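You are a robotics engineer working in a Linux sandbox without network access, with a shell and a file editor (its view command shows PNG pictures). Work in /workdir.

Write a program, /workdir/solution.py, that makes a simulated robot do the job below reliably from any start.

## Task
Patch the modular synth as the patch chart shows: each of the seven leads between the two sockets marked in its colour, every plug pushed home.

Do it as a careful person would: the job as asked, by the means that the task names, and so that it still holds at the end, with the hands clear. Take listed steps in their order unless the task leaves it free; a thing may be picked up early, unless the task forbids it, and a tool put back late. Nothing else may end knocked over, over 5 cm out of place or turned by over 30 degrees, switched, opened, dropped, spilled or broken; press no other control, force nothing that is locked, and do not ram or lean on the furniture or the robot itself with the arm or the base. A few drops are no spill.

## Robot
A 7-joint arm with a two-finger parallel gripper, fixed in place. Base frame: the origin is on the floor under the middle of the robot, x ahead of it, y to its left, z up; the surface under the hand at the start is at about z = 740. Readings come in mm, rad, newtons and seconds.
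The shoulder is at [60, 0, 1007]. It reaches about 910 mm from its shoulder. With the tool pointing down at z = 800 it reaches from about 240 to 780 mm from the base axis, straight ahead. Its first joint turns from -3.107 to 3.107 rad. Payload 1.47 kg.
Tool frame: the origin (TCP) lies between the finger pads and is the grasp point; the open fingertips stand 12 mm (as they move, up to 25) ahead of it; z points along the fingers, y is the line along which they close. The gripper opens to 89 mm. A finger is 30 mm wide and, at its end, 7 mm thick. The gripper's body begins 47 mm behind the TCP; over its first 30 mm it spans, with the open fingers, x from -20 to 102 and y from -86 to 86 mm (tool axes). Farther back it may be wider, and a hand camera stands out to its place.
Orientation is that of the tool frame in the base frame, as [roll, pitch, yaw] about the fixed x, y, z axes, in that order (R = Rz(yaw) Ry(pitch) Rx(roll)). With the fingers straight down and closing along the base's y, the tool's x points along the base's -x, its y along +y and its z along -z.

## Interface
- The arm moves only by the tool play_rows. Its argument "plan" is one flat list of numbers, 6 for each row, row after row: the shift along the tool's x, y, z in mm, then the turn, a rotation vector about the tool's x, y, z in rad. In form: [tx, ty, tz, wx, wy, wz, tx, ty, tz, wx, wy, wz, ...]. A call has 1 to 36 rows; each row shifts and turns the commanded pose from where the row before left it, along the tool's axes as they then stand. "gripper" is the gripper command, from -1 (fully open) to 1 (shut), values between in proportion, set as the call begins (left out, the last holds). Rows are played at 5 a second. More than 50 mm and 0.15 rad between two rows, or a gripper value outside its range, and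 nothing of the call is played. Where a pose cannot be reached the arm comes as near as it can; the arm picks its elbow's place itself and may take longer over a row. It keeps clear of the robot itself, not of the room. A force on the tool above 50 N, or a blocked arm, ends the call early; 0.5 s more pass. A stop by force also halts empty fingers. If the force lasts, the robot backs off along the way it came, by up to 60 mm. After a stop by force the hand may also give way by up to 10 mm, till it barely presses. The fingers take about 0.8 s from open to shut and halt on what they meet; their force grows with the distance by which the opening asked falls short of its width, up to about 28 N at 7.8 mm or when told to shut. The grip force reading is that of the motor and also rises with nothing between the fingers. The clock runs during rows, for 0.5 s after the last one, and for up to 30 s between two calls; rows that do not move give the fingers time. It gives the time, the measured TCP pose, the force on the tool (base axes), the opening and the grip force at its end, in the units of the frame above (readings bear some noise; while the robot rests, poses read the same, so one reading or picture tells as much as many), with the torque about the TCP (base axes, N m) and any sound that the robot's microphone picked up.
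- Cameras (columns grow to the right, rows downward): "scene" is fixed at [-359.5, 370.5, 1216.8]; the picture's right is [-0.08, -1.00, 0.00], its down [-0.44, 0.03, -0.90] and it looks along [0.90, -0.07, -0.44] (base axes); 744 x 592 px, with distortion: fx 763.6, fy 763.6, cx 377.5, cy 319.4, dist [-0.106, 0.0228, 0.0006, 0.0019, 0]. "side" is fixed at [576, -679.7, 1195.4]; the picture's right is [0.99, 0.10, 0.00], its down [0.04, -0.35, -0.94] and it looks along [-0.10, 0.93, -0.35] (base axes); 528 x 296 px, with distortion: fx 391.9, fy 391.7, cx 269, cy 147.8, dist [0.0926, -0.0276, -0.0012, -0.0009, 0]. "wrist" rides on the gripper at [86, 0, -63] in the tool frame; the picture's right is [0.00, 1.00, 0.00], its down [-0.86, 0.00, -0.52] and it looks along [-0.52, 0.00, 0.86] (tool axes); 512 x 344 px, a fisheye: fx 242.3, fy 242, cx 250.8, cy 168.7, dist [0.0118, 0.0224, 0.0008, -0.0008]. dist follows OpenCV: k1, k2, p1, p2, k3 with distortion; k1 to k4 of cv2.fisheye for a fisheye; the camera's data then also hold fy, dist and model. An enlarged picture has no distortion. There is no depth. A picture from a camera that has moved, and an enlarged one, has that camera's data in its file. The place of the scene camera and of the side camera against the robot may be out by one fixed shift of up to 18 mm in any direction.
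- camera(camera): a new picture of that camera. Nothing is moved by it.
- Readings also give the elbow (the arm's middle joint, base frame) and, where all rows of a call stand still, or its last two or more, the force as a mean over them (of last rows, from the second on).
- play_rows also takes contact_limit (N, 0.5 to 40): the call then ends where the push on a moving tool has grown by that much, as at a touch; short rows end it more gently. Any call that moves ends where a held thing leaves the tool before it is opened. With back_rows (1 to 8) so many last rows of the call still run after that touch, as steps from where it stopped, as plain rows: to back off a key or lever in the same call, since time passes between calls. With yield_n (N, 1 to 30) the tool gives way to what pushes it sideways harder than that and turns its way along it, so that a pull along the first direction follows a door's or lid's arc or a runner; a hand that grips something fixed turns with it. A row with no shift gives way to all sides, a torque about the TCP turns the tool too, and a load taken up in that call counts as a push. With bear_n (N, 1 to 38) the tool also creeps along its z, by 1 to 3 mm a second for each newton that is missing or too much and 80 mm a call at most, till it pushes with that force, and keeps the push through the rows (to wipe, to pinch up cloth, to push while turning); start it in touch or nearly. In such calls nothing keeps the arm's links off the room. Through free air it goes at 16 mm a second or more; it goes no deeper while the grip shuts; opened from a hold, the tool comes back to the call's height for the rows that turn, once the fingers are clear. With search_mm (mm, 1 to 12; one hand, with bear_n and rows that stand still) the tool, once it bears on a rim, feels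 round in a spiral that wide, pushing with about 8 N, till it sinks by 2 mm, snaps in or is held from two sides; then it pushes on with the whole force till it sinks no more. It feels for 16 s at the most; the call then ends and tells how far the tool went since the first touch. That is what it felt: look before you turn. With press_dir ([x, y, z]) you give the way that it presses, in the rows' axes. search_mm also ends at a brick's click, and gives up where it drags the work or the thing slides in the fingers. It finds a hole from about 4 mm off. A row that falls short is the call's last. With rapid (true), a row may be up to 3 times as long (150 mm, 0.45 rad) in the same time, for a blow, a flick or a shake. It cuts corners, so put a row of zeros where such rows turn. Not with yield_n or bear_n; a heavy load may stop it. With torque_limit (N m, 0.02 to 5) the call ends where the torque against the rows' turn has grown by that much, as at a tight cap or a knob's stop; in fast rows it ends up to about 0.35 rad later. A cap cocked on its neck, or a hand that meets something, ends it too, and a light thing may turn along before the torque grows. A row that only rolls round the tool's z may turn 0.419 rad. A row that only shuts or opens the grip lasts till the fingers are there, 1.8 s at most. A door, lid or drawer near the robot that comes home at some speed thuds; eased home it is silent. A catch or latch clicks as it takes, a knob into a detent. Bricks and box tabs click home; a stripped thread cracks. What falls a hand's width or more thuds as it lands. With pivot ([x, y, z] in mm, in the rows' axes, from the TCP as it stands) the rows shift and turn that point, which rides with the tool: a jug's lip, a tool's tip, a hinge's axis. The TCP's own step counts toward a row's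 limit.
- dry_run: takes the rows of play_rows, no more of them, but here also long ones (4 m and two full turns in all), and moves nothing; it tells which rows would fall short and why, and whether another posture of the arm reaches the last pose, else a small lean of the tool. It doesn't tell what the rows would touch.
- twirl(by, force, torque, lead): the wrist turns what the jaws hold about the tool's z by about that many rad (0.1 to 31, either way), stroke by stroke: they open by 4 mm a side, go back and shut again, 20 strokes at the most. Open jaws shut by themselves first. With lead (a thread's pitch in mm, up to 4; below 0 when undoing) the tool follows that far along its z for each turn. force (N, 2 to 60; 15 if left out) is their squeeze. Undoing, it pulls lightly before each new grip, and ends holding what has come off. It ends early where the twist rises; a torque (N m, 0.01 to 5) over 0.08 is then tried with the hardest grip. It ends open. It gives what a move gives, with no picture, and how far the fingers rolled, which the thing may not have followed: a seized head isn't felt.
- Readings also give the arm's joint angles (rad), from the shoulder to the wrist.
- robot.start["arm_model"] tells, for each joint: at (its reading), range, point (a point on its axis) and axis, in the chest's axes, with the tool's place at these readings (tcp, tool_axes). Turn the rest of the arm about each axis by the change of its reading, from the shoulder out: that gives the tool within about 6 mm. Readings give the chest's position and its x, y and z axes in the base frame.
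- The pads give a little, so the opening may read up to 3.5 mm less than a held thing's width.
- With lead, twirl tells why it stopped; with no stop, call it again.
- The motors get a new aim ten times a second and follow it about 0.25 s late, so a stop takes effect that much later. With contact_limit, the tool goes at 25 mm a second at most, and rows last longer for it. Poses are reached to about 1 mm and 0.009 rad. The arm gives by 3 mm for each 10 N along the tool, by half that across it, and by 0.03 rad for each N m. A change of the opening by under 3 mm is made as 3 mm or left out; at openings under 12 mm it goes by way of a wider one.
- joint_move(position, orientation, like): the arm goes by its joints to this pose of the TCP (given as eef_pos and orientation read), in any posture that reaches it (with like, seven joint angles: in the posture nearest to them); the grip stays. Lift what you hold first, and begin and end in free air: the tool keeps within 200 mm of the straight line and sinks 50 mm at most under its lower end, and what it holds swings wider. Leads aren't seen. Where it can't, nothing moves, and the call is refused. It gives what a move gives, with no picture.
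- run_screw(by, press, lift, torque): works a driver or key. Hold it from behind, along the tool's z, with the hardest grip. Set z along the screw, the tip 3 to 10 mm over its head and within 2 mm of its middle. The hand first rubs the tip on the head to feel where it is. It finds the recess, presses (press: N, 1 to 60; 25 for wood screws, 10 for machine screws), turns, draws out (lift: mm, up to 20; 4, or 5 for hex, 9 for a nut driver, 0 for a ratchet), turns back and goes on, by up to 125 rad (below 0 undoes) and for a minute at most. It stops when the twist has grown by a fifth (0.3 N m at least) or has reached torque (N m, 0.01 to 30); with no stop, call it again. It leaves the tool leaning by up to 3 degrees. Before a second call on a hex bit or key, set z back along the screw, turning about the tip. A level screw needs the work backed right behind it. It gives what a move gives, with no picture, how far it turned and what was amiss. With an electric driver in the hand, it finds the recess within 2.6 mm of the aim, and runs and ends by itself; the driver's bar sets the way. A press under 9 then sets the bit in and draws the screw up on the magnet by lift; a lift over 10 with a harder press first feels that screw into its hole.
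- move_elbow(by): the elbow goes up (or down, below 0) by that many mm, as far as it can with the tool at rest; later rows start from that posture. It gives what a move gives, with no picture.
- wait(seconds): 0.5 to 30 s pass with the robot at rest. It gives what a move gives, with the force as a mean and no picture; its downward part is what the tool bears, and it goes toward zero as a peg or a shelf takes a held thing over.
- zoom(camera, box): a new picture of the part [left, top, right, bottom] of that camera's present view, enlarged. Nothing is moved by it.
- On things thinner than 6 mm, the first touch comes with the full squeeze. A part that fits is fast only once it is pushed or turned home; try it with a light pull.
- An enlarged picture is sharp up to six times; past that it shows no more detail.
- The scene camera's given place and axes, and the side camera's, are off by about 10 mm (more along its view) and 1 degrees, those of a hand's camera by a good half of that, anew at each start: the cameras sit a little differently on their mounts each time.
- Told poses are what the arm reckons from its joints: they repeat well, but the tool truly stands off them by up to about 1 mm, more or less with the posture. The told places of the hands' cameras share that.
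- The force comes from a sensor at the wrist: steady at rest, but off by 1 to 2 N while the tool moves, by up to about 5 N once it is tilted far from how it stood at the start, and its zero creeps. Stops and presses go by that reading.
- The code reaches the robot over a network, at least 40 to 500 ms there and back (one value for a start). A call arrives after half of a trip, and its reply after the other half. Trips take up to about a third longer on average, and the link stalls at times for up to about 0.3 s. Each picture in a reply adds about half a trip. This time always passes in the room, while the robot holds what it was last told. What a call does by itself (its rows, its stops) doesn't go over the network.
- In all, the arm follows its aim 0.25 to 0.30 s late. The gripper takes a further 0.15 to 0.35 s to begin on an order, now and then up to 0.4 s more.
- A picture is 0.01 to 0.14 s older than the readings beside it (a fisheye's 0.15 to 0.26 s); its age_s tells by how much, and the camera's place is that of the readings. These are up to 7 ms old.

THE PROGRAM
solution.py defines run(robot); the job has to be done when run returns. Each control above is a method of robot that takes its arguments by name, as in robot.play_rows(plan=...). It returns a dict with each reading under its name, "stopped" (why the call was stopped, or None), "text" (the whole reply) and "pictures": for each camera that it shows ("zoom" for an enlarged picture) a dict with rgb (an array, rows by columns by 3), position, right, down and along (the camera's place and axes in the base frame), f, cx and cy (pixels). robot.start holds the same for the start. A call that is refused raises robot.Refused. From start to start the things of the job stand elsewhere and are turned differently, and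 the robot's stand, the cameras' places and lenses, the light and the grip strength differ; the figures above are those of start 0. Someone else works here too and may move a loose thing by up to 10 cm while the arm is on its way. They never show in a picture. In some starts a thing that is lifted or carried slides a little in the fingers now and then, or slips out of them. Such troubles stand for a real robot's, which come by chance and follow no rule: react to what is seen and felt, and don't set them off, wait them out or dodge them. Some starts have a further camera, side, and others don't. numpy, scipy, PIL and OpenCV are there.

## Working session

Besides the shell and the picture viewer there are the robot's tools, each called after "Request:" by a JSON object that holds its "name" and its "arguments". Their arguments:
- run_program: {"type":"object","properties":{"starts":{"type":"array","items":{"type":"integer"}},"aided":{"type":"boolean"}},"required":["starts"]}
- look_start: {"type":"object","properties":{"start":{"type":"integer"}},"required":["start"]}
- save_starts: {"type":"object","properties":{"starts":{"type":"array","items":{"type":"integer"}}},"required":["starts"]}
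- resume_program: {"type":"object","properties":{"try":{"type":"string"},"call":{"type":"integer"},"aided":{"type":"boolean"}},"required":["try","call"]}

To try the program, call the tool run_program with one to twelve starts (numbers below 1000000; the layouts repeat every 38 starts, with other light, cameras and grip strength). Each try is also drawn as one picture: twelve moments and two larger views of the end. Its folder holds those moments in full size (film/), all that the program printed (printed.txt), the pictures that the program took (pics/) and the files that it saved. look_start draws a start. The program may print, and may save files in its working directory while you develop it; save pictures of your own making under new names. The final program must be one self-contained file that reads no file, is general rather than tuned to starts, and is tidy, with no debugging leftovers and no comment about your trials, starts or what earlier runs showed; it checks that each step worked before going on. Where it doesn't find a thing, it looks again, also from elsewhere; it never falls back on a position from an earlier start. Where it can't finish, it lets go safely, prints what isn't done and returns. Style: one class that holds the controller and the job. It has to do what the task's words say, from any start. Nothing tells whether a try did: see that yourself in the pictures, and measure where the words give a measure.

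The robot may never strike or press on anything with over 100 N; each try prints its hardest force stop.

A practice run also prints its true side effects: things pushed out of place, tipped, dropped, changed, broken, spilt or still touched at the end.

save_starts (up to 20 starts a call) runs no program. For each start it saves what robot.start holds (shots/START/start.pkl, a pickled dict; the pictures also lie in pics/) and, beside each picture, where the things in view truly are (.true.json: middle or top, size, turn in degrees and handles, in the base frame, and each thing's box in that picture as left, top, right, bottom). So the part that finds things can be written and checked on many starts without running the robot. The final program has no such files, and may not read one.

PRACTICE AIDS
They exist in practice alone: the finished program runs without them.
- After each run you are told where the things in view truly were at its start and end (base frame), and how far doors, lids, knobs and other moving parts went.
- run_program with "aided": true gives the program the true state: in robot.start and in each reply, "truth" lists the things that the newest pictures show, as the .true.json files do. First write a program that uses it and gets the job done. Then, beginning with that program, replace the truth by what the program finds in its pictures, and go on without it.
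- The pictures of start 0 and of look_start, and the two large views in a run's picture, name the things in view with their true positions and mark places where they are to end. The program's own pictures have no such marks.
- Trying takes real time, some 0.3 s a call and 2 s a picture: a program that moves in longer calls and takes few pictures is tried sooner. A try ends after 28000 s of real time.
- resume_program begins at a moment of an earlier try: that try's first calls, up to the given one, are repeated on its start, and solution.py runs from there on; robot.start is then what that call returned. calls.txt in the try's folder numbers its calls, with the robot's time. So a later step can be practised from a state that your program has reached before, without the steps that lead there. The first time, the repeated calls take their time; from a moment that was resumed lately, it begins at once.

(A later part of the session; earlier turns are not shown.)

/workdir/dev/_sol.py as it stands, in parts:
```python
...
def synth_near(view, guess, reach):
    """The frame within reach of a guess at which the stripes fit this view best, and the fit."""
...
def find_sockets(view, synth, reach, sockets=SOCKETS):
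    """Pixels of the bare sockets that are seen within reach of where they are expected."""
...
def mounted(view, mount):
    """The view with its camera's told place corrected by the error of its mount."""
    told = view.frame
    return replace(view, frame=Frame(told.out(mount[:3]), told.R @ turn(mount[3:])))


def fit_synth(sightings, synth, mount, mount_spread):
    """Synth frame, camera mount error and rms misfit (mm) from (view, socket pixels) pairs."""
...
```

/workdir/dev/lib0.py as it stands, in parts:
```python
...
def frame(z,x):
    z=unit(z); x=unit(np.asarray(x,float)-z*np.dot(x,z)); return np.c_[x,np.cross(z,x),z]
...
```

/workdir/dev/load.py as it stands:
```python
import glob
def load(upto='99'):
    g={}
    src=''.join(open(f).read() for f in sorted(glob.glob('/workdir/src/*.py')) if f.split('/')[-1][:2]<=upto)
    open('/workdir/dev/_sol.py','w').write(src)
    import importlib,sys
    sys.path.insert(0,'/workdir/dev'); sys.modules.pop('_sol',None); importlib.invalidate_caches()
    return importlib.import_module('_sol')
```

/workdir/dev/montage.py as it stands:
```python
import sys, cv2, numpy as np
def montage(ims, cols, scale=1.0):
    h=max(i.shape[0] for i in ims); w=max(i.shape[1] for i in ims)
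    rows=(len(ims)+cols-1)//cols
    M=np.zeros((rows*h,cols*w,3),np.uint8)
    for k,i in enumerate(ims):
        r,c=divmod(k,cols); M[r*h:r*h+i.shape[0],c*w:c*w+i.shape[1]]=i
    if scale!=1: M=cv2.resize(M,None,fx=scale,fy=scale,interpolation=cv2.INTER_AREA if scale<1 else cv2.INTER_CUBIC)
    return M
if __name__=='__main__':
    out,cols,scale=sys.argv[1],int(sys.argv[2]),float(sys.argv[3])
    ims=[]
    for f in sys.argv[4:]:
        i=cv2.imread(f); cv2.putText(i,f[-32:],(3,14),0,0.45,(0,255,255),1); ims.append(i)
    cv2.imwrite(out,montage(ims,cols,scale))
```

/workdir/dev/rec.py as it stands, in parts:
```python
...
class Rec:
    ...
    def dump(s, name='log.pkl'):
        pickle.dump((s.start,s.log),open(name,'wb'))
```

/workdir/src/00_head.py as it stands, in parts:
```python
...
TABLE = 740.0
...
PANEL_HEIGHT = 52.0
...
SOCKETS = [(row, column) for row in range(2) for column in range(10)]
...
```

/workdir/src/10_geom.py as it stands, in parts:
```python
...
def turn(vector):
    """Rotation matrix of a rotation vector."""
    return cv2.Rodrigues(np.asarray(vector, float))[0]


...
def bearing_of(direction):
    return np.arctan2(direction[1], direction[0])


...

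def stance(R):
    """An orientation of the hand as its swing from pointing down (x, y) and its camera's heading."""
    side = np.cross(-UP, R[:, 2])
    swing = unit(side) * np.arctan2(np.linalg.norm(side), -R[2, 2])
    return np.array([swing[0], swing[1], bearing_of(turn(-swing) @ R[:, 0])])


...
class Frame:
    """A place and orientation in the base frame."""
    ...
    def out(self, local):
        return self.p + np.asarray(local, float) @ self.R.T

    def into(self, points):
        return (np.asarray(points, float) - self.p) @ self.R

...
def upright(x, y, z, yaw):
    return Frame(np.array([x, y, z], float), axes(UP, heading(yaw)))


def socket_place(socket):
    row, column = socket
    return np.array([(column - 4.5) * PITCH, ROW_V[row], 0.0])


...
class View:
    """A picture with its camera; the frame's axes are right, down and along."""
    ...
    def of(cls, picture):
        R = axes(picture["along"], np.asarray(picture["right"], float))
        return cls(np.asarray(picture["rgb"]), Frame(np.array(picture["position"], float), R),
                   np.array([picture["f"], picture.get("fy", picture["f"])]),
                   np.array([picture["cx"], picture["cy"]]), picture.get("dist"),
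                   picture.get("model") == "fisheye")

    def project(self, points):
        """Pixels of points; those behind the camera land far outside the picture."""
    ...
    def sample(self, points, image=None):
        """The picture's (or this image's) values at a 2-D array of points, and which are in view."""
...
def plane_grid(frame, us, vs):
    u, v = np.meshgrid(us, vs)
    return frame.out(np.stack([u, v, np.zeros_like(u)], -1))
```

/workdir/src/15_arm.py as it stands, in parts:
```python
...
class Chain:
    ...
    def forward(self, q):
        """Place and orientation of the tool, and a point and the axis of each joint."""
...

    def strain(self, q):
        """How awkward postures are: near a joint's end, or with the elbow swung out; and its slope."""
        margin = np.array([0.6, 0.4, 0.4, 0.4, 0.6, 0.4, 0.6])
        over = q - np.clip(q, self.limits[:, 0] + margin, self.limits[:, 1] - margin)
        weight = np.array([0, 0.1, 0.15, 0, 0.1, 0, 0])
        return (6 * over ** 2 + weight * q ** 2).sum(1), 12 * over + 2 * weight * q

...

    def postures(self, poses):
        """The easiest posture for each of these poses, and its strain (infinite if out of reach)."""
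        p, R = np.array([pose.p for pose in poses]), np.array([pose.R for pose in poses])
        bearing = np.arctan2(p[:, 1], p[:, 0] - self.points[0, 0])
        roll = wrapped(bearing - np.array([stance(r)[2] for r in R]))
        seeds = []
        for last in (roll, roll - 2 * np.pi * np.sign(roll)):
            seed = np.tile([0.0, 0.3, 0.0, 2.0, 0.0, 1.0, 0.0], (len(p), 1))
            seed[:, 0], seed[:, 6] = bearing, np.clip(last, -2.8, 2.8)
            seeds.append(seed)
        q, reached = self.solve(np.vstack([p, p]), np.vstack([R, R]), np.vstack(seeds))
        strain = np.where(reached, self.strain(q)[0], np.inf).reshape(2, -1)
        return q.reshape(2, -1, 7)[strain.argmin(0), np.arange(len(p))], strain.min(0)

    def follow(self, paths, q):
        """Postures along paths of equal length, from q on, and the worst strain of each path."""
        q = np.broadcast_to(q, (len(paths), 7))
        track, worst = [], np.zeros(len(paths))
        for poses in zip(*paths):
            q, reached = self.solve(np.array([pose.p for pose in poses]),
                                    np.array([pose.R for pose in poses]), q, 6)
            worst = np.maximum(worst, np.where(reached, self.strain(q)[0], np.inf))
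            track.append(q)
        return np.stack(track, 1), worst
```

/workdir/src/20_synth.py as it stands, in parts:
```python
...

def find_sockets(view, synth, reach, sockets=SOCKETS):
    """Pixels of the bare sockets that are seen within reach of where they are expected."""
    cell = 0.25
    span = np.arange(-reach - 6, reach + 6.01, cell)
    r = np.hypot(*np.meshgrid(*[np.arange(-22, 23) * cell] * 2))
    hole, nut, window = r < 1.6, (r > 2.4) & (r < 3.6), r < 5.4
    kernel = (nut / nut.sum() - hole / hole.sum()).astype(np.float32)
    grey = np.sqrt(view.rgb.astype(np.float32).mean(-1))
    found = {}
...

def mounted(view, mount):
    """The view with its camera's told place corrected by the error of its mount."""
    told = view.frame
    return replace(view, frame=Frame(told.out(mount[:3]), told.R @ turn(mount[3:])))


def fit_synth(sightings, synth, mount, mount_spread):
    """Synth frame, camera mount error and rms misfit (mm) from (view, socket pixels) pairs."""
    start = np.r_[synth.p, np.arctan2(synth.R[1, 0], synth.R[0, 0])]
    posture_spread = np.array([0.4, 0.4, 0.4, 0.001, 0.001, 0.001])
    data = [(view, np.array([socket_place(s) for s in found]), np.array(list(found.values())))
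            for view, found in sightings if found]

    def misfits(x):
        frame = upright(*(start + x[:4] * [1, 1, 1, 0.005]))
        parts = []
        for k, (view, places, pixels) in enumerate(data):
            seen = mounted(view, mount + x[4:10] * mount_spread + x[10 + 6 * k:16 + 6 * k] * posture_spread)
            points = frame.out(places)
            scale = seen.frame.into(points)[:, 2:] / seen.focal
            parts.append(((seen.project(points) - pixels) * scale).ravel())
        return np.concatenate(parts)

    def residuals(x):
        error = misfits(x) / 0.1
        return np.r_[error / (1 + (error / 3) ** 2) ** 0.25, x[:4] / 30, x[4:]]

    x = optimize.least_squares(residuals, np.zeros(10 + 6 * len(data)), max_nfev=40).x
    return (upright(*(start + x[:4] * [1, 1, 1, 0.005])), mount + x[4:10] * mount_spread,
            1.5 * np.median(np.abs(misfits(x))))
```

View /workdir/dev/out/m.png

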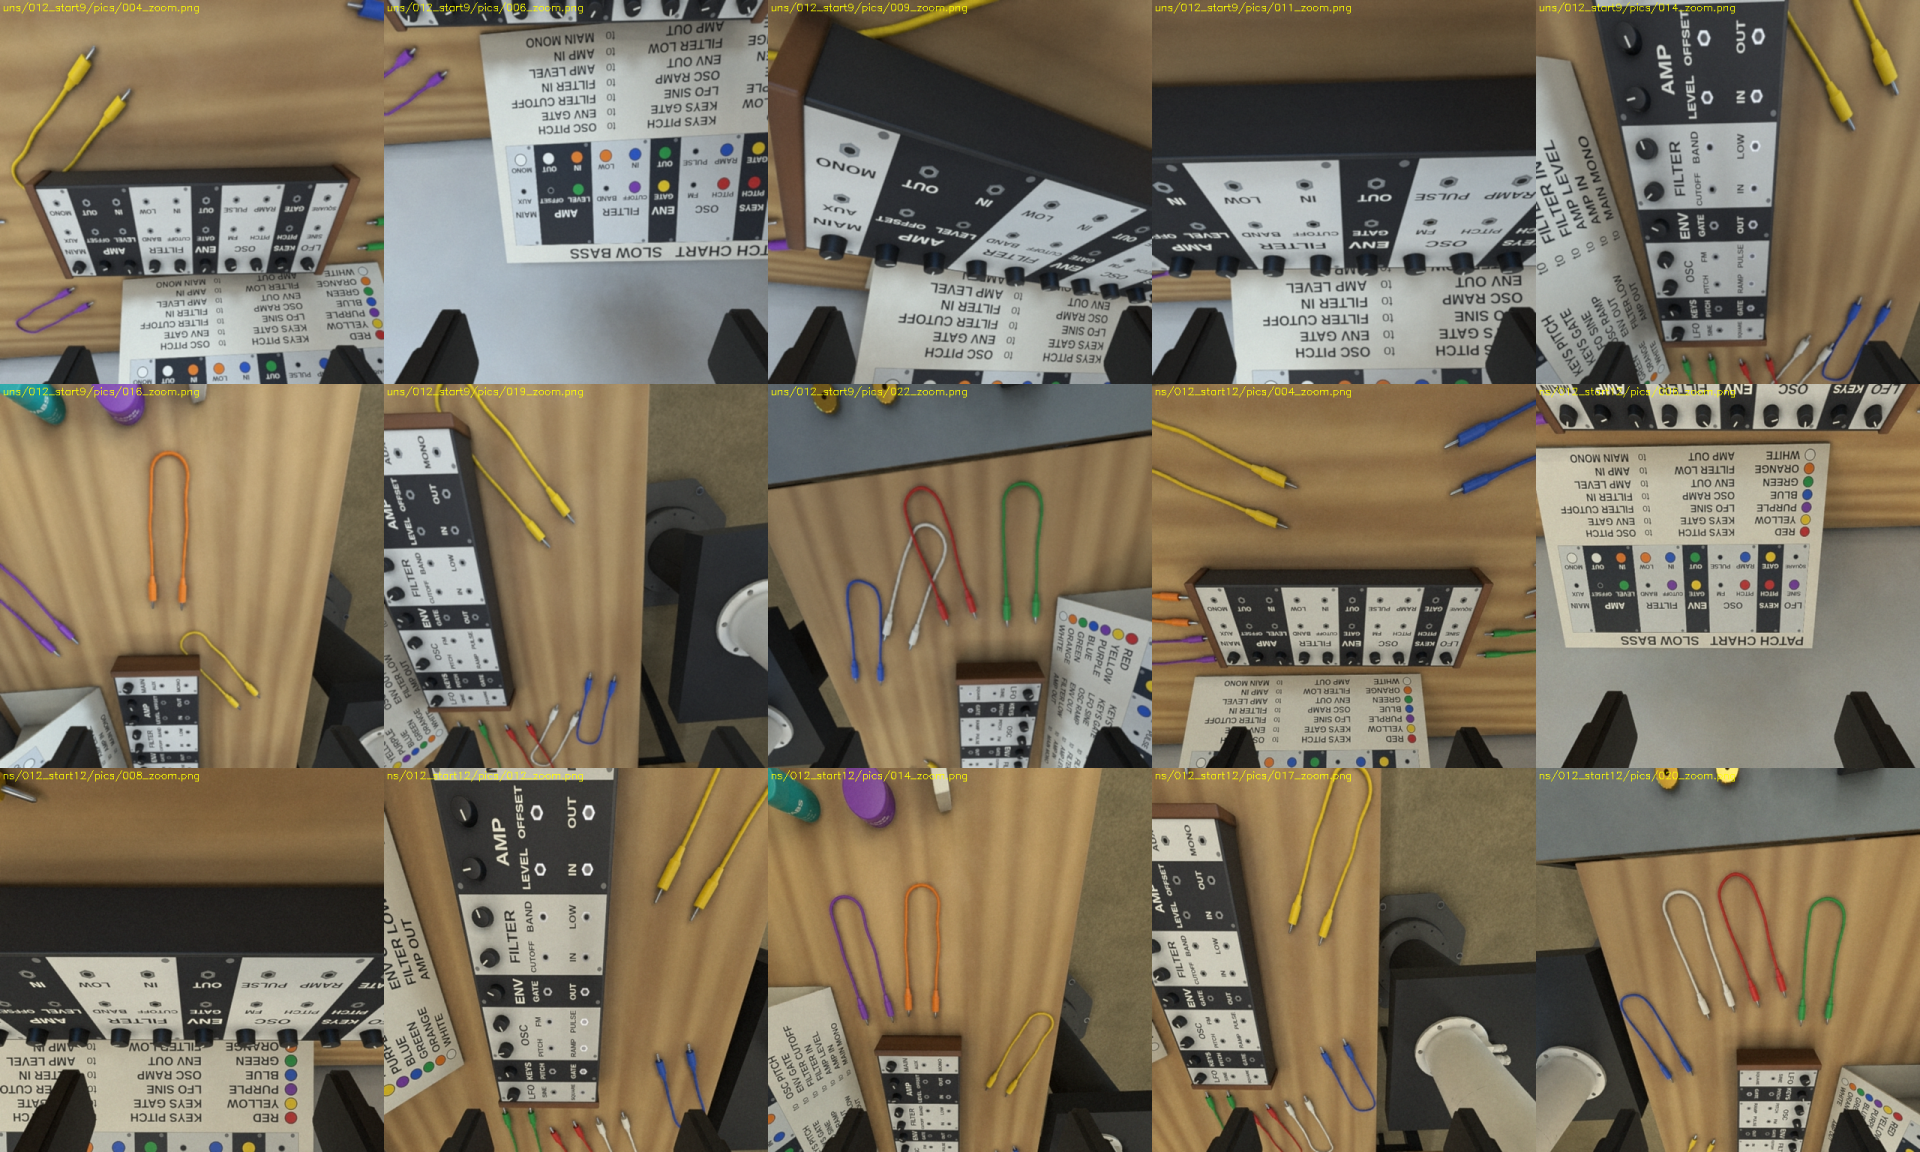

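```bash
cd /workdir; cat > dev/t_cal.py <<'EOF'
import sys,pickle,json,time; sys.path.insert(0,'dev'); sys.dont_write_bytecode=True
from load import load; S=load(); import numpy as np, cv2
from montage import montage
np.set_printoptions(precision=2, suppress=True, linewidth=200)
C=pickle.load(open('dev/coarse.pkl','rb')); ims=[]; out={}
for s in (0,1,9,12):
    st,log=pickle.load(open(f'runs/012_start{s}/log.pkl','rb'))
    V=[S.View.of(r['pictures']['zoom']) for n,name,k,r in log if name=='zoom']
    syn=S.Frame(*C[s]); mount=np.zeros(6); sight=[]
    V.sort(key=lambda v:-np.abs(np.linalg.norm(v.frame.p-syn.p)-280)*-1)
    for i,v in enumerate(V):
        t=time.time()
        if not sight:
            syn,sc=S.synth_near(v,syn,45); print('near',syn.p,sc)
        f=S.find_sockets(S.mounted(v,mount),syn,9)
        if len(f)<3: print('few',len(f)); continue
        sight.append((v,f))
        syn,mount,rms=S.fit_synth(sight,syn,np.zeros(6),np.array([4,4,4,.008,.008,.008]))
        print(s,i,len(f),syn.p,round(np.degrees(S.bearing_of(syn.R[:,0])),2),mount*[1,1,1,57.3,57.3,57.3],round(rms,3),round(time.time()-t,1))
        im=v.rgb[...,::-1].copy(); m=S.mounted(v,mount)
        for k in S.SOCKETS:
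            x=m.project(syn.out(S.socket_place(k))); cv2.circle(im,tuple(int(a*16) for a in np.clip(x,-99,999)),7*16,(0,255,0) if k in f else (0,0,255),1,cv2.LINE_AA,4)
        if s in (9,12): ims.append(im)
    for v,f in sight:
        m=S.mounted(v,mount); e=np.array([m.project(syn.out(S.socket_place(k)))-p for k,p in f.items()]); d=np.linalg.norm(m.frame.p-syn.p)
        print('   mean mm',e.mean(0)*d/m.focal,'std',e.std(0)*d/m.focal, 'rowdiff',[ (e[[k[0]==r for k in f]].mean(0)*d/m.focal) for r in (0,1) if any(k[0]==r for k in f)])
    out[s]=(syn.p,syn.R,mount)
pickle.dump(out,open('dev/cal12.pkl','wb'))
cv2.imwrite('dev/out/m.png',montage(ims,4,0.9))
EOF
python3 dev/t_cal.py
```

```text
near [507. 229. 792.] 0.6567323
0 0 18 [506.78 225.12 791.22] -41.27 [-0.06  0.04  0.01  0.4   0.36  0.22] 0.035 0.3
0 1 9 [502.43 226.71 789.71] -41.17 [1.41 3.05 3.51 0.41 0.39 0.13] 0.02 0.1
0 2 19 [502.46 226.77 789.61] -41.16 [1.46 3.06 3.55 0.42 0.39 0.12] 0.022 0.2
0 3 10 [502.12 226.83 790.81] -41.15 [1.57 3.91 2.69 0.43 0.4  0.12] 0.023 0.2
0 4 10 [501.28 226.84 793.16] -41.14 [2.07 5.65 1.03 0.43 0.41 0.11] 0.027 0.2
   mean mm [-0.04  0.09] std [0.07 0.05] rowdiff [array([-0.07,  0.1 ]), array([0.  , 0.08])]
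   mean mm [-0.17  0.04] std [0.03 0.03] rowdiff [array([-0.18,  0.04]), array([-0.16,  0.04])]
   mean mm [-0.05  0.11] std [0.03 0.05] rowdiff [array([-0.03,  0.11]), array([-0.06,  0.11])]
   mean mm [ 0.04 -0.1 ] std [0.02 0.03] rowdiff [array([ 0.05, -0.09]), array([ 0.04, -0.11])]
   mean mm [ 0.21 -0.1 ] std [0.06 0.02] rowdiff [array([ 0.23, -0.11]), array([ 0.18, -0.1 ])]
near [579. 330. 792.] 0.57473654
1 0 18 [576.85 335.21 781.62] -45.36 [ 0.04  0.02 -0.21  0.   -0.07 -0.04] 0.041 0.3
few 0
few 0
few 0
1 4 20 [577.15 335.36 781.02] -45.35 [ 0.3  -0.15 -0.08 -0.01 -0.19 -0.12] 0.035 0.2
few 0
1 6 3 [576.15 337.3  781.08] -45.34 [-0.08  1.59  1.01 -0.   -0.24 -0.16] 0.041 0.2
   mean mm [ 0.07 -0.18] std [0.07 0.08] rowdiff [array([ 0.02, -0.15]), array([ 0.13, -0.2 ])]
   mean mm [-0.09  0.28] std [0.04 0.07] rowdiff [array([-0.09,  0.29]), array([-0.1 ,  0.27])]
   mean mm [-0.19 -0.55] std [0.23 3.93] rowdiff [array([-0.22,  4.01]), array([-0.18, -2.84])]
near [490. -85. 792.] 0.59587365
9 0 18 [489.63 -88.48 797.95] -94.85 [-0.   -0.    0.12  0.14  0.    0.  ] 0.045 0.3
few 0
9 2 20 [495.91 -87.25 798.55] -95.1 [-5.91  1.77  0.63  0.13 -0.11  0.25] 0.025 0.2
9 3 11 [496.14 -87.73 794.2 ] -95.09 [-6.18 -0.89  4.2   0.12 -0.13  0.24] 0.024 0.2
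9 4 19 [496.33 -87.7  794.19] -95.04 [-6.25 -0.64  4.32  0.14 -0.11  0.19] 0.028 0.2
9 5 10 [496.17 -87.68 793.82] -95.05 [-6.11 -0.84  4.61  0.15 -0.11  0.21] 0.027 0.2
9 6 8 [496.18 -87.54 793.6 ] -94.97 [-6.16 -1.    4.8   0.15 -0.06  0.15] 0.026 0.2
9 7 8 [496.18 -87.69 793.27] -94.95 [-6.33 -1.29  5.    0.17 -0.04  0.14] 0.03 0.3
   mean mm [-0.11  0.27] std [0.1  0.03] rowdiff [array([-0.11,  0.28]), array([-0.11,  0.27])]
   mean mm [-0.34 -0.03] std [0.03 0.04] rowdiff [array([-0.35, -0.05]), array([-0.33, -0.01])]
   mean mm [-0.25 -0.23] std [0.04 0.1 ] rowdiff [array([-0.26, -0.29]), array([-0.23, -0.18])]
   mean mm [-0.1   0.41] std [0.1  0.04] rowdiff [array([-0.08,  0.39]), array([-0.14,  0.43])]
   mean mm [0.24 0.28] std [0.06 0.07] rowdiff [array([0.29, 0.31]), array([0.22, 0.26])]
   mean mm [ 0.16 -0.31] std [0.06 0.06] rowdiff [array([ 0.16, -0.35]), array([ 0.17, -0.27])]
   mean mm [-0.79 -0.8 ] std [2.86 0.4 ] rowdiff [array([-1.86, -0.7 ]), array([ 0.28, -0.9 ])]
near [ 406. -144.  792.] 0.54833245
12 0 18 [ 408.07 -138.15  787.15] -93.04 [ 0.03 -0.05 -0.13 -0.58 -0.39 -0.24] 0.045 0.3
few 0
few 0
12 3 19 [ 408.7  -138.41  786.68] -93.12 [ 0.01 -0.22 -0.09 -0.52 -0.5  -0.22] 0.036 0.1
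few 0
12 5 10 [ 408.71 -138.54  786.67] -93.2 [-0.01 -0.24 -0.16 -0.54 -0.53 -0.14] 0.037 0.1
few 0
   mean mm [-0.13  0.04] std [0.07 0.14] rowdiff [array([-0.17,  0.04]), array([-0.08,  0.04])]
   mean mm [ 0.09 -0.07] std [0.08 0.09] rowdiff [array([ 0.1 , -0.07]), array([ 0.08, -0.06])]
   mean mm [-0.17  0.19] std [0.04 0.04] rowdiff [array([-0.17,  0.2 ]), array([-0.18,  0.17])]
```

View /workdir/dev/out/m.png

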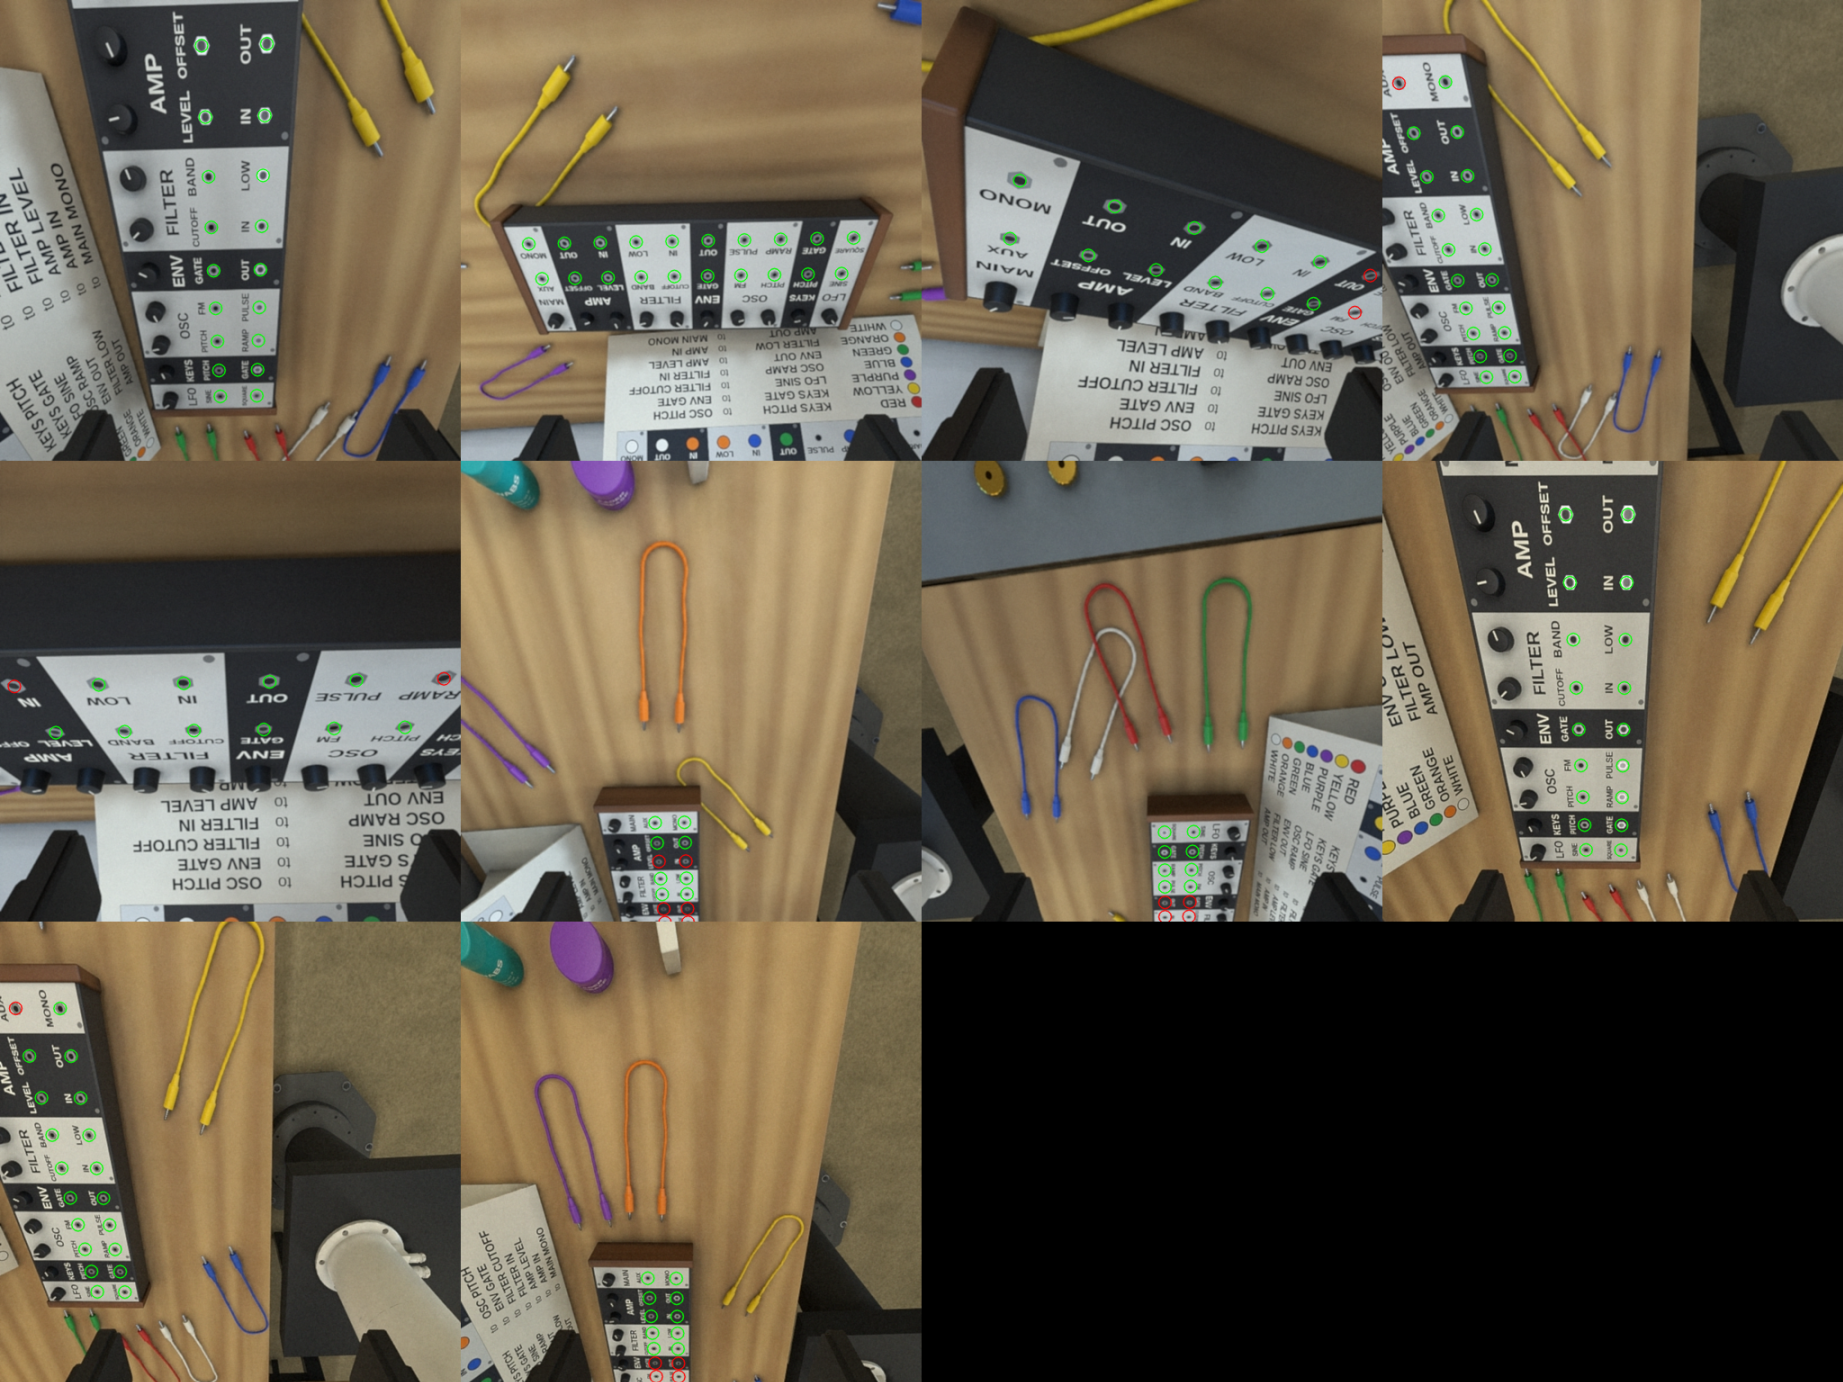

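```bash
cd /workdir; python3 - <<'EOF'
s=open('/workdir/src/15_arm.py').read()
a=s.index('    def strain(self, q):'); b=s.index('    def postures(self, poses):')
s=s[:a]+'''    def strain(self, q, swivel=1.0):
        """How awkward postures are, near a joint's end or with the elbow swung out; slope and bend of it."""
        margin = np.array([0.6, 0.4, 0.4, 0.4, 0.6, 0.4, 0.6])
        near = q - np.clip(q, self.limits[:, 0] + margin, self.limits[:, 1] - margin)
        over = q - np.clip(q, self.limits[:, 0] + 0.12, self.limits[:, 1] - 0.12)
        weight = swivel * np.array([0, 0.1, 0.15, 0, 0.1, 0, 0])
        return ((4 * near ** 2 + 200 * over ** 2 + weight * q ** 2).sum(1),
                4 * near + 200 * over + weight * q, 4 * (near != 0) + 200 * (over != 0) + weight)

    def solve(self, p, R, q, steps, swivel):
        """Easy postures near q that put the tool at these poses, and whether they do."""
        for step in range(steps + 1):
            at, facing, points, spins = self.forward(q)
            error = np.hstack([(p - at) / 300,
                               Rotation.from_matrix(R @ facing.transpose(0, 2, 1)).as_rotvec()])
            if step == steps:
                return q, np.linalg.norm(error, axis=1) < 0.004
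            J = np.concatenate([np.cross(spins, at[:, None] - points) / 300, spins], 2)
            _, slope, bend = self.strain(q, swivel)
            damping = bend + (0.6 if step < steps - 2 else 6.0)
            dq = np.linalg.solve(2e4 * J @ J.transpose(0, 2, 1) + damping[:, None] * np.eye(7),
                                 2e4 * J @ error[..., None] - slope[..., None])[..., 0]
            q = q + dq / np.maximum(1, np.abs(dq).max(1, keepdims=True) / 0.4)

'''+s[b:]
s=s.replace("np.vstack(seeds))","np.vstack(seeds), 40, 1.0)").replace("q, 6)","q, 6, 0.0)")
s=s.replace("worst = np.maximum(worst, np.where(reached, self.strain(q)[0], np.inf))","worst = np.maximum(worst, np.where(reached, self.strain(q, 0.3)[0], np.inf))")
open('/workdir/src/15_arm.py','w').write(s)

s=open('/workdir/src/20_synth.py').read()
a=s.index('def find_sockets'); b=s.index('def mounted')
s=s[:a]+'''def socket_middle(view, grey, place):
    """The middle of the bare socket near a place, about which it looks the same after half a turn."""
    cell = 0.25
    span = np.arange(-21, 22) * cell
    window = np.hypot(*np.meshgrid(span, span)) < 5.2
    for _ in range(6):
        patch, valid = view.sample(plane_grid(place, span, span), grey)
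        patch = cv2.GaussianBlur(patch, (0, 0), 1.2)
        dv, du = np.gradient(patch + patch[::-1, ::-1], cell)
        odd = (patch - patch[::-1, ::-1])[window]
        step = np.linalg.lstsq(np.column_stack([du[window], dv[window]]), -odd, rcond=None)[0]
        place = Frame(place.out(np.r_[np.clip(step, -0.4, 0.4), 0]), place.R)
    if valid.all() and odd.std() < 0.45 * patch[window].std() and np.abs(step).max() < 0.05:
        return place.p
    return None


def find_sockets(view, synth, reach, sockets=SOCKETS):
    """Pixels of the bare sockets that are seen, all shifted alike by up to reach from where expected."""
    cell, slack = 0.5, 1.0 + 0.12 * reach
    span = np.arange(-reach - 6, reach + 6.01, cell)
    r = np.hypot(*np.meshgrid(*[np.arange(-8, 9) * cell] * 2))
    hole, nut = r < 1.6, (r > 2.4) & (r < 3.6)
    kernel = (nut / nut.sum() - hole / hole.sum()).astype(np.float32)
    grey = np.sqrt(view.rgb.astype(np.float32).mean(-1))
    responses = {}
    for socket in sockets:
        patch, valid = view.sample(plane_grid(Frame(synth.out(socket_place(socket)), synth.R), span, span), grey)
        responses[socket] = np.clip(cv2.filter2D(patch, -1, kernel), 0, None) * valid
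    u, v = np.meshgrid(span, span)
    votes = sum(cv2.GaussianBlur(np.minimum(response, 2), (0, 0), 0.6 * slack / cell)
                for response in responses.values())
    best = (votes * (np.hypot(u, v) <= reach)).argmax()
    nearby = np.hypot(u - u.flat[best], v - v.flat[best]) <= slack
    found = {}
    for socket, response in responses.items():
        k = (response * nearby).argmax()
        if response.flat[k] * nearby.flat[k] > 0.7:
            guess = Frame(synth.out(socket_place(socket) + [u.flat[k], v.flat[k], 0]), synth.R)
            middle = socket_middle(view, grey, guess)
            if middle is not None:
                found[socket] = view.project(middle)
    return found


'''+s[b:]
a=s.index('def fit_synth')
s=s[:a]+'''def fit_synth(sightings, synth):
    """Synth frame, error of the camera's mount and misfit (mm) from (view, socket pixels) pairs."""
    start = np.r_[synth.p[:2], TABLE + PANEL_HEIGHT, bearing_of(synth.R[:, 0])]
    synth_spread = np.array([30, 30, 1.0, 0.1])
    mount_spread = np.array([5, 5, 5, 0.008, 0.008, 0.008])
    posture_spread = np.array([0.4, 0.4, 0.4, 0.001, 0.001, 0.001])
    data = [(view, np.array([socket_place(s) for s in found]), np.array(list(found.values())))
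            for view, found in sightings]

    def misfits(x):
        frame = upright(*(start + x[:4] * synth_spread))
        parts = []
        for k, (view, places, pixels) in enumerate(data):
            seen = mounted(view, x[4:10] * mount_spread + x[10 + 6 * k:16 + 6 * k] * posture_spread)
            points = frame.out(places)
            scale = seen.frame.into(points)[:, 2:] / seen.focal
            parts.append(((seen.project(points) - pixels) * scale).ravel())
        return np.concatenate(parts)

    x = optimize.least_squares(lambda x: np.r_[softened(misfits(x) / 0.08), x],
                               np.zeros(10 + 6 * len(data)), max_nfev=60).x
    return upright(*(start + x[:4] * synth_spread)), x[4:10] * mount_spread, np.median(np.abs(misfits(x)))
'''
open('/workdir/src/20_synth.py','w').write(s)
s=open('/workdir/src/10_geom.py').read()
s=s.replace('''def stance(R):''','''def softened(errors):
    """Errors, in spreads, with the large ones made to count less."""
    return errors / (1 + (errors / 2) ** 2) ** 0.35


def stance(R):''')
open('/workdir/src/10_geom.py','w').write(s)
s=open('/workdir/dev/t_cal.py').read()
s=s.replace("syn,9)","syn,14 if len(sight)<3 else 5)").replace("fit_synth(sight,syn,np.zeros(6),np.array([4,4,4,.008,.008,.008]))","fit_synth(sight,syn)")
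open('/workdir/dev/t_cal.py','w').write(s)
EOF
python3 dev/t_cal.py | cut -c1-130; python3 dev/t_kin.py | head -24
```

```text
near [507. 229. 792.] 0.6567323
0 0 18 [506.77 225.13 791.97] -41.27 [-0.09  0.45 -0.62  0.41  0.37  0.22] 0.024 0.3
0 1 13 [501.74 226.8  791.9 ] -41.13 [1.73 4.74 1.94 0.43 0.41 0.09] 0.017 0.1
0 2 20 [501.72 226.86 791.9 ] -41.13 [1.82 4.79 1.91 0.43 0.4  0.1 ] 0.017 0.2
0 3 12 [501.74 226.85 791.93] -41.15 [1.82 4.78 1.9  0.44 0.39 0.12] 0.016 0.2
0 4 12 [501.39 226.9  792.61] -41.12 [1.99 5.32 1.45 0.44 0.42 0.1 ] 0.017 0.2
   mean mm [-0.1   0.14] std [0.08 0.07] rowdiff [array([-0.14,  0.15]), array([-0.06,  0.13])]
   mean mm [-0.12 -0.08] std [0.06 0.04] rowdiff [array([-0.13, -0.09]), array([-0.1 , -0.08])]
   mean mm [-0.12  0.11] std [0.04 0.05] rowdiff [array([-0.11,  0.12]), array([-0.14,  0.11])]
   mean mm [ 0.05 -0.19] std [0.01 0.04] rowdiff [array([ 0.06, -0.2 ]), array([ 0.05, -0.18])]
   mean mm [0.29 0.05] std [0.05 0.03] rowdiff [array([0.31, 0.05]), array([0.26, 0.05])]
near [579. 330. 792.] 0.57473654
1 0 11 [576.4  335.22 791.61] -45.38 [ 0.02  4.94 -8.47 -0.09 -0.02 -0.01] 0.036 0.2
few 0
1 2 20 [579.85 325.96 791.62] -45.38 [  3.8   -2.46 -13.22  -0.06   0.06   0.06] 0.02 0.1
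1 3 14 [579.93 326.2  791.54] -45.49 [  3.96  -2.1  -13.07   0.    -0.03   0.15] 0.021 0.2
1 4 20 [579.98 326.28 791.44] -45.59 [  4.42  -1.82 -13.1    0.    -0.15   0.18] 0.021 0.2
1 5 12 [579.95 326.39 791.77] -45.57 [  4.28  -1.66 -13.36  -0.    -0.14   0.18] 0.019 0.2
1 6 14 [579.5  326.24 792.3 ] -45.37 [  3.93  -1.38 -13.98   0.03   0.04   0.06] 0.022 0.3
   mean mm [-0.04  0.13] std [0.09 0.08] rowdiff [array([-0.11,  0.09]), array([0.03, 0.17])]
   mean mm [ 0.54 -0.04] std [0.07 0.03] rowdiff [array([ 0.54, -0.04]), array([ 0.54, -0.04])]
   mean mm [-0.44 -0.32] std [0.06 0.06] rowdiff [array([-0.47, -0.34]), array([-0.41, -0.31])]
   mean mm [-1.12  1.08] std [0.23 0.18] rowdiff [array([-1.02,  1.04]), array([-1.22,  1.12])]
   mean mm [-0.38 -0.13] std [0.04 0.09] rowdiff [array([-0.41, -0.17]), array([-0.37, -0.11])]
   mean mm [ 1.29 -0.82] std [0.06 0.07] rowdiff [array([ 1.29, -0.85]), array([ 1.3, -0.8])]
near [490. -85. 792.] 0.59587365
9 0 15 [489.49 -88.43 792.23] -94.86 [-0.02 -2.89  5.02  0.14  0.03  0.02] 0.028 0.2
few 0
9 2 20 [496.44 -87.9  792.26] -95.04 [-6.69 -1.97  5.74  0.12 -0.07  0.2 ] 0.015 0.1
9 3 12 [496.48 -87.96 792.5 ] -94.95 [-6.86 -2.06  5.56  0.1  -0.03  0.14] 0.019 0.2
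9 4 20 [496.63 -87.92 792.6 ] -94.98 [-6.71 -1.71  5.54  0.13 -0.07  0.14] 0.019 0.2
9 5 10 [496.44 -87.94 792.58] -95.01 [-6.48 -1.74  5.53  0.14 -0.08  0.18] 0.016 0.2
9 6 9 [496.44 -87.79 792.52] -94.96 [-6.46 -1.79  5.62  0.14 -0.05  0.14] 0.019 0.2
9 7 11 [496.31 -87.68 792.75] -94.94 [-6.42 -1.59  5.46  0.17 -0.02  0.13] 0.021 0.4
   mean mm [-0.17  0.31] std [0.11 0.03] rowdiff [array([-0.16,  0.3 ]), array([-0.17,  0.32])]
   mean mm [-0.28  0.03] std [0.03 0.04] rowdiff [array([-0.29,  0.01]), array([-0.27,  0.04])]
   mean mm [-0.22 -0.33] std [0.03 0.14] rowdiff [array([-0.23, -0.44]), array([-0.21, -0.26])]
   mean mm [-0.24  0.42] std [0.13 0.04] rowdiff [array([-0.2 ,  0.41]), array([-0.28,  0.44])]
   mean mm [0.33 0.17] std [0.05 0.07] rowdiff [array([0.38, 0.18]), array([0.29, 0.17])]
   mean mm [-0.02 -0.26] std [0.05 0.05] rowdiff [array([-0.03, -0.29]), array([-0.01, -0.22])]
   mean mm [ 0.43 -0.97] std [0.05 0.09] rowdiff [array([ 0.45, -1.  ]), array([ 0.41, -0.93])]
near [ 406. -144.  792.] 0.54833245
12 0 14 [ 407.89 -138.12  791.81] -93.03 [ 0.04  2.31 -4.09 -0.6  -0.35 -0.22] 0.025 0.2
few 0
12 2 20 [ 410.83 -149.13  791.86] -93.07 [-3.4  -6.91 -9.9  -0.64 -0.37 -0.16] 0.021 0.1
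12 3 20 [ 410.82 -149.02  791.84] -93.19 [-2.83 -6.35 -9.93 -0.54 -0.48 -0.1 ] 0.02 0.2
12 4 13 [ 410.86 -149.24  792.19] -93.25 [ -2.82  -6.34 -10.3   -0.56  -0.5   -0.06] 0.02 0.2
12 5 13 [ 410.83 -149.22  792.18] -93.25 [ -2.77  -6.38 -10.32  -0.56  -0.5   -0.05] 0.021 0.2
12 6 12 [ 410.68 -149.2   792.3 ] -93.22 [ -2.81  -6.39 -10.46  -0.56  -0.47  -0.08] 0.021 0.2
   mean mm [-0.2   0.01] std [0.07 0.12] rowdiff [array([-0.25,  0.01]), array([-0.15,  0.01])]
   mean mm [-0.12  0.28] std [0.05 0.09] rowdiff [array([-0.14,  0.27]), array([-0.11,  0.3 ])]
   mean mm [-0.21 -0.16] std [0.17 0.16] rowdiff [array([-0.16, -0.16]), array([-0.25, -0.16])]
   mean mm [ 0.04 -0.03] std [0.06 0.05] rowdiff [array([ 0.03, -0.06]), array([ 0.05, -0.  ])]
   mean mm [-0.23 -0.04] std [0.04 0.03] rowdiff [array([-0.23, -0.05]), array([-0.23, -0.04])]
   mean mm [ 0.65 -0.1 ] std [0.06 0.05] rowdiff [array([ 0.67, -0.1 ]), array([ 0.63, -0.1 ])]
start 0
(1, 0) -30 [0.12 0.14 0.14 0.11 0.15 0.12 0.1 ] [ 0.41  0.09  0.52  2.59  0.86 -0.08  2.3 ] 0.017
(1, 0) -15 [0.02 0.01 0.26 0.31 0.03 0.01 0.02] [ 2.08  0.29 -1.25  2.42  0.7   0.45  2.52] 0.014
(1, 0) 0 [0.   0.12 0.31 0.35 0.17 0.01 0.  ] [ 1.98  0.56 -1.26  2.17  0.7   0.91  2.55] 0.014
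(1, 4) -30 [0.12 0.07 0.06 0.12 0.11 0.09 0.07] [0.35 0.16 0.22 2.41 1.05 0.15 1.79] 0.014
(1, 4) -15 [0.01 0.2  0.23 0.02 0.02 0.02 0.02] [ 0.66  0.18 -0.16  2.31  0.31  0.42  2.49] 0.014
(1, 4) 0 [0.11 0.29 0.31 0.12 0.01 0.01 0.01] [ 1.18  0.36 -0.7   2.07  0.32  0.81  2.53] 0.014
(0, 9) -30 [0.06 0.04 0.08 0.08 0.08 0.07 0.06] [-0.13  0.33  0.28  2.16  0.79  0.38  1.67] 0.013
(0, 9) -15 [0.22 0.14 0.02 0.02 0.03 0.03 0.03] [0.05 0.36 0.1  2.04 0.27 0.57 2.18] 0.014
(0, 9) 0 [0.34 0.26 0.08 0.02 0.02 0.02 0.02] [ 0.19  0.45 -0.    1.83  0.    0.86  2.44] 0.014
stage 1 [0.16 0.22 0.3  0.83 0.69 0.59] [ 0.57  0.38  0.09  2.49 -1.65  1.03  2.82]
stage -1 [0.21 0.16 0.14 0.14 0.19  inf] [-0.5   0.93  0.55  1.64  0.19  1.52 -2.5 ]
start 1
(1, 0) -30 [0.07 0.07 0.04 0.13 0.04 0.06 0.07] [ 0.33  0.49  0.42  2.05 -0.81  0.17 -2.5 ] 0.014
(1, 0) -15 [0.03 0.03 0.09 0.33 0.1  0.03 0.03] [-0.    0.73  0.93  1.81 -0.87  0.74 -2.58] 0.014
(1, 0) 0 [0.04 0.06 0.21 0.51 0.22 0.07 0.04] [ 0.06  0.97  1.09  1.49 -0.89  1.23 -2.65] 0.014
(1, 4) -30 [0.07 0.04 0.11 0.05 0.06 0.07 0.07] [0.55 0.47 0.05 2.01 0.5  0.16 2.47] 0.013
(1, 4) -15 [0.03 0.08 0.29 0.14 0.03 0.04 0.04] [ 1.04  0.61 -0.55  1.77  0.59  0.66  2.53] 0.013
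(1, 4) 0 [0.06 0.19 0.49 0.27 0.09 0.05 0.05] [ 1.12  0.85 -0.8   1.43  0.64  1.13  2.58] 0.014
(0, 9) -30 [0.05 0.14 0.05 0.06 0.07 0.08 0.08] [-0.    0.57  0.3   1.86  0.39  0.31  2.22] 0.013
(0, 9) -15 [0.1  0.35 0.14 0.04 0.05 0.05 0.06] [ 0.27  0.62 -0.01  1.64  0.22  0.67  2.46] 0.014
(0, 9) 0 [0.23 0.59 0.29 0.1  0.06 0.06 0.06] [ 0.52  0.8  -0.34  1.29  0.27  1.09  2.51] 0.013
stage 1 [0.13 0.14 0.17 0.21 0.26 0.3 ] [ 1.22  0.72 -0.54  2.03 -1.07  0.82  2.48]
stage -1 [0.17 0.14 0.13 0.15  inf  inf] [-0.07  1.05  0.22  1.27  0.56  1.6  -2.46]
```

```bash
cd /workdir; python3 - <<'EOF'
import cv2
a=cv2.imread('runs/012_start12/pics/006_zoom.png'); cv2.imwrite('dev/out/m.png',cv2.resize(a,None,fx=3,fy=3,interpolation=cv2.INTER_CUBIC)[:1150])
EOF
```

```text
(no output)
```

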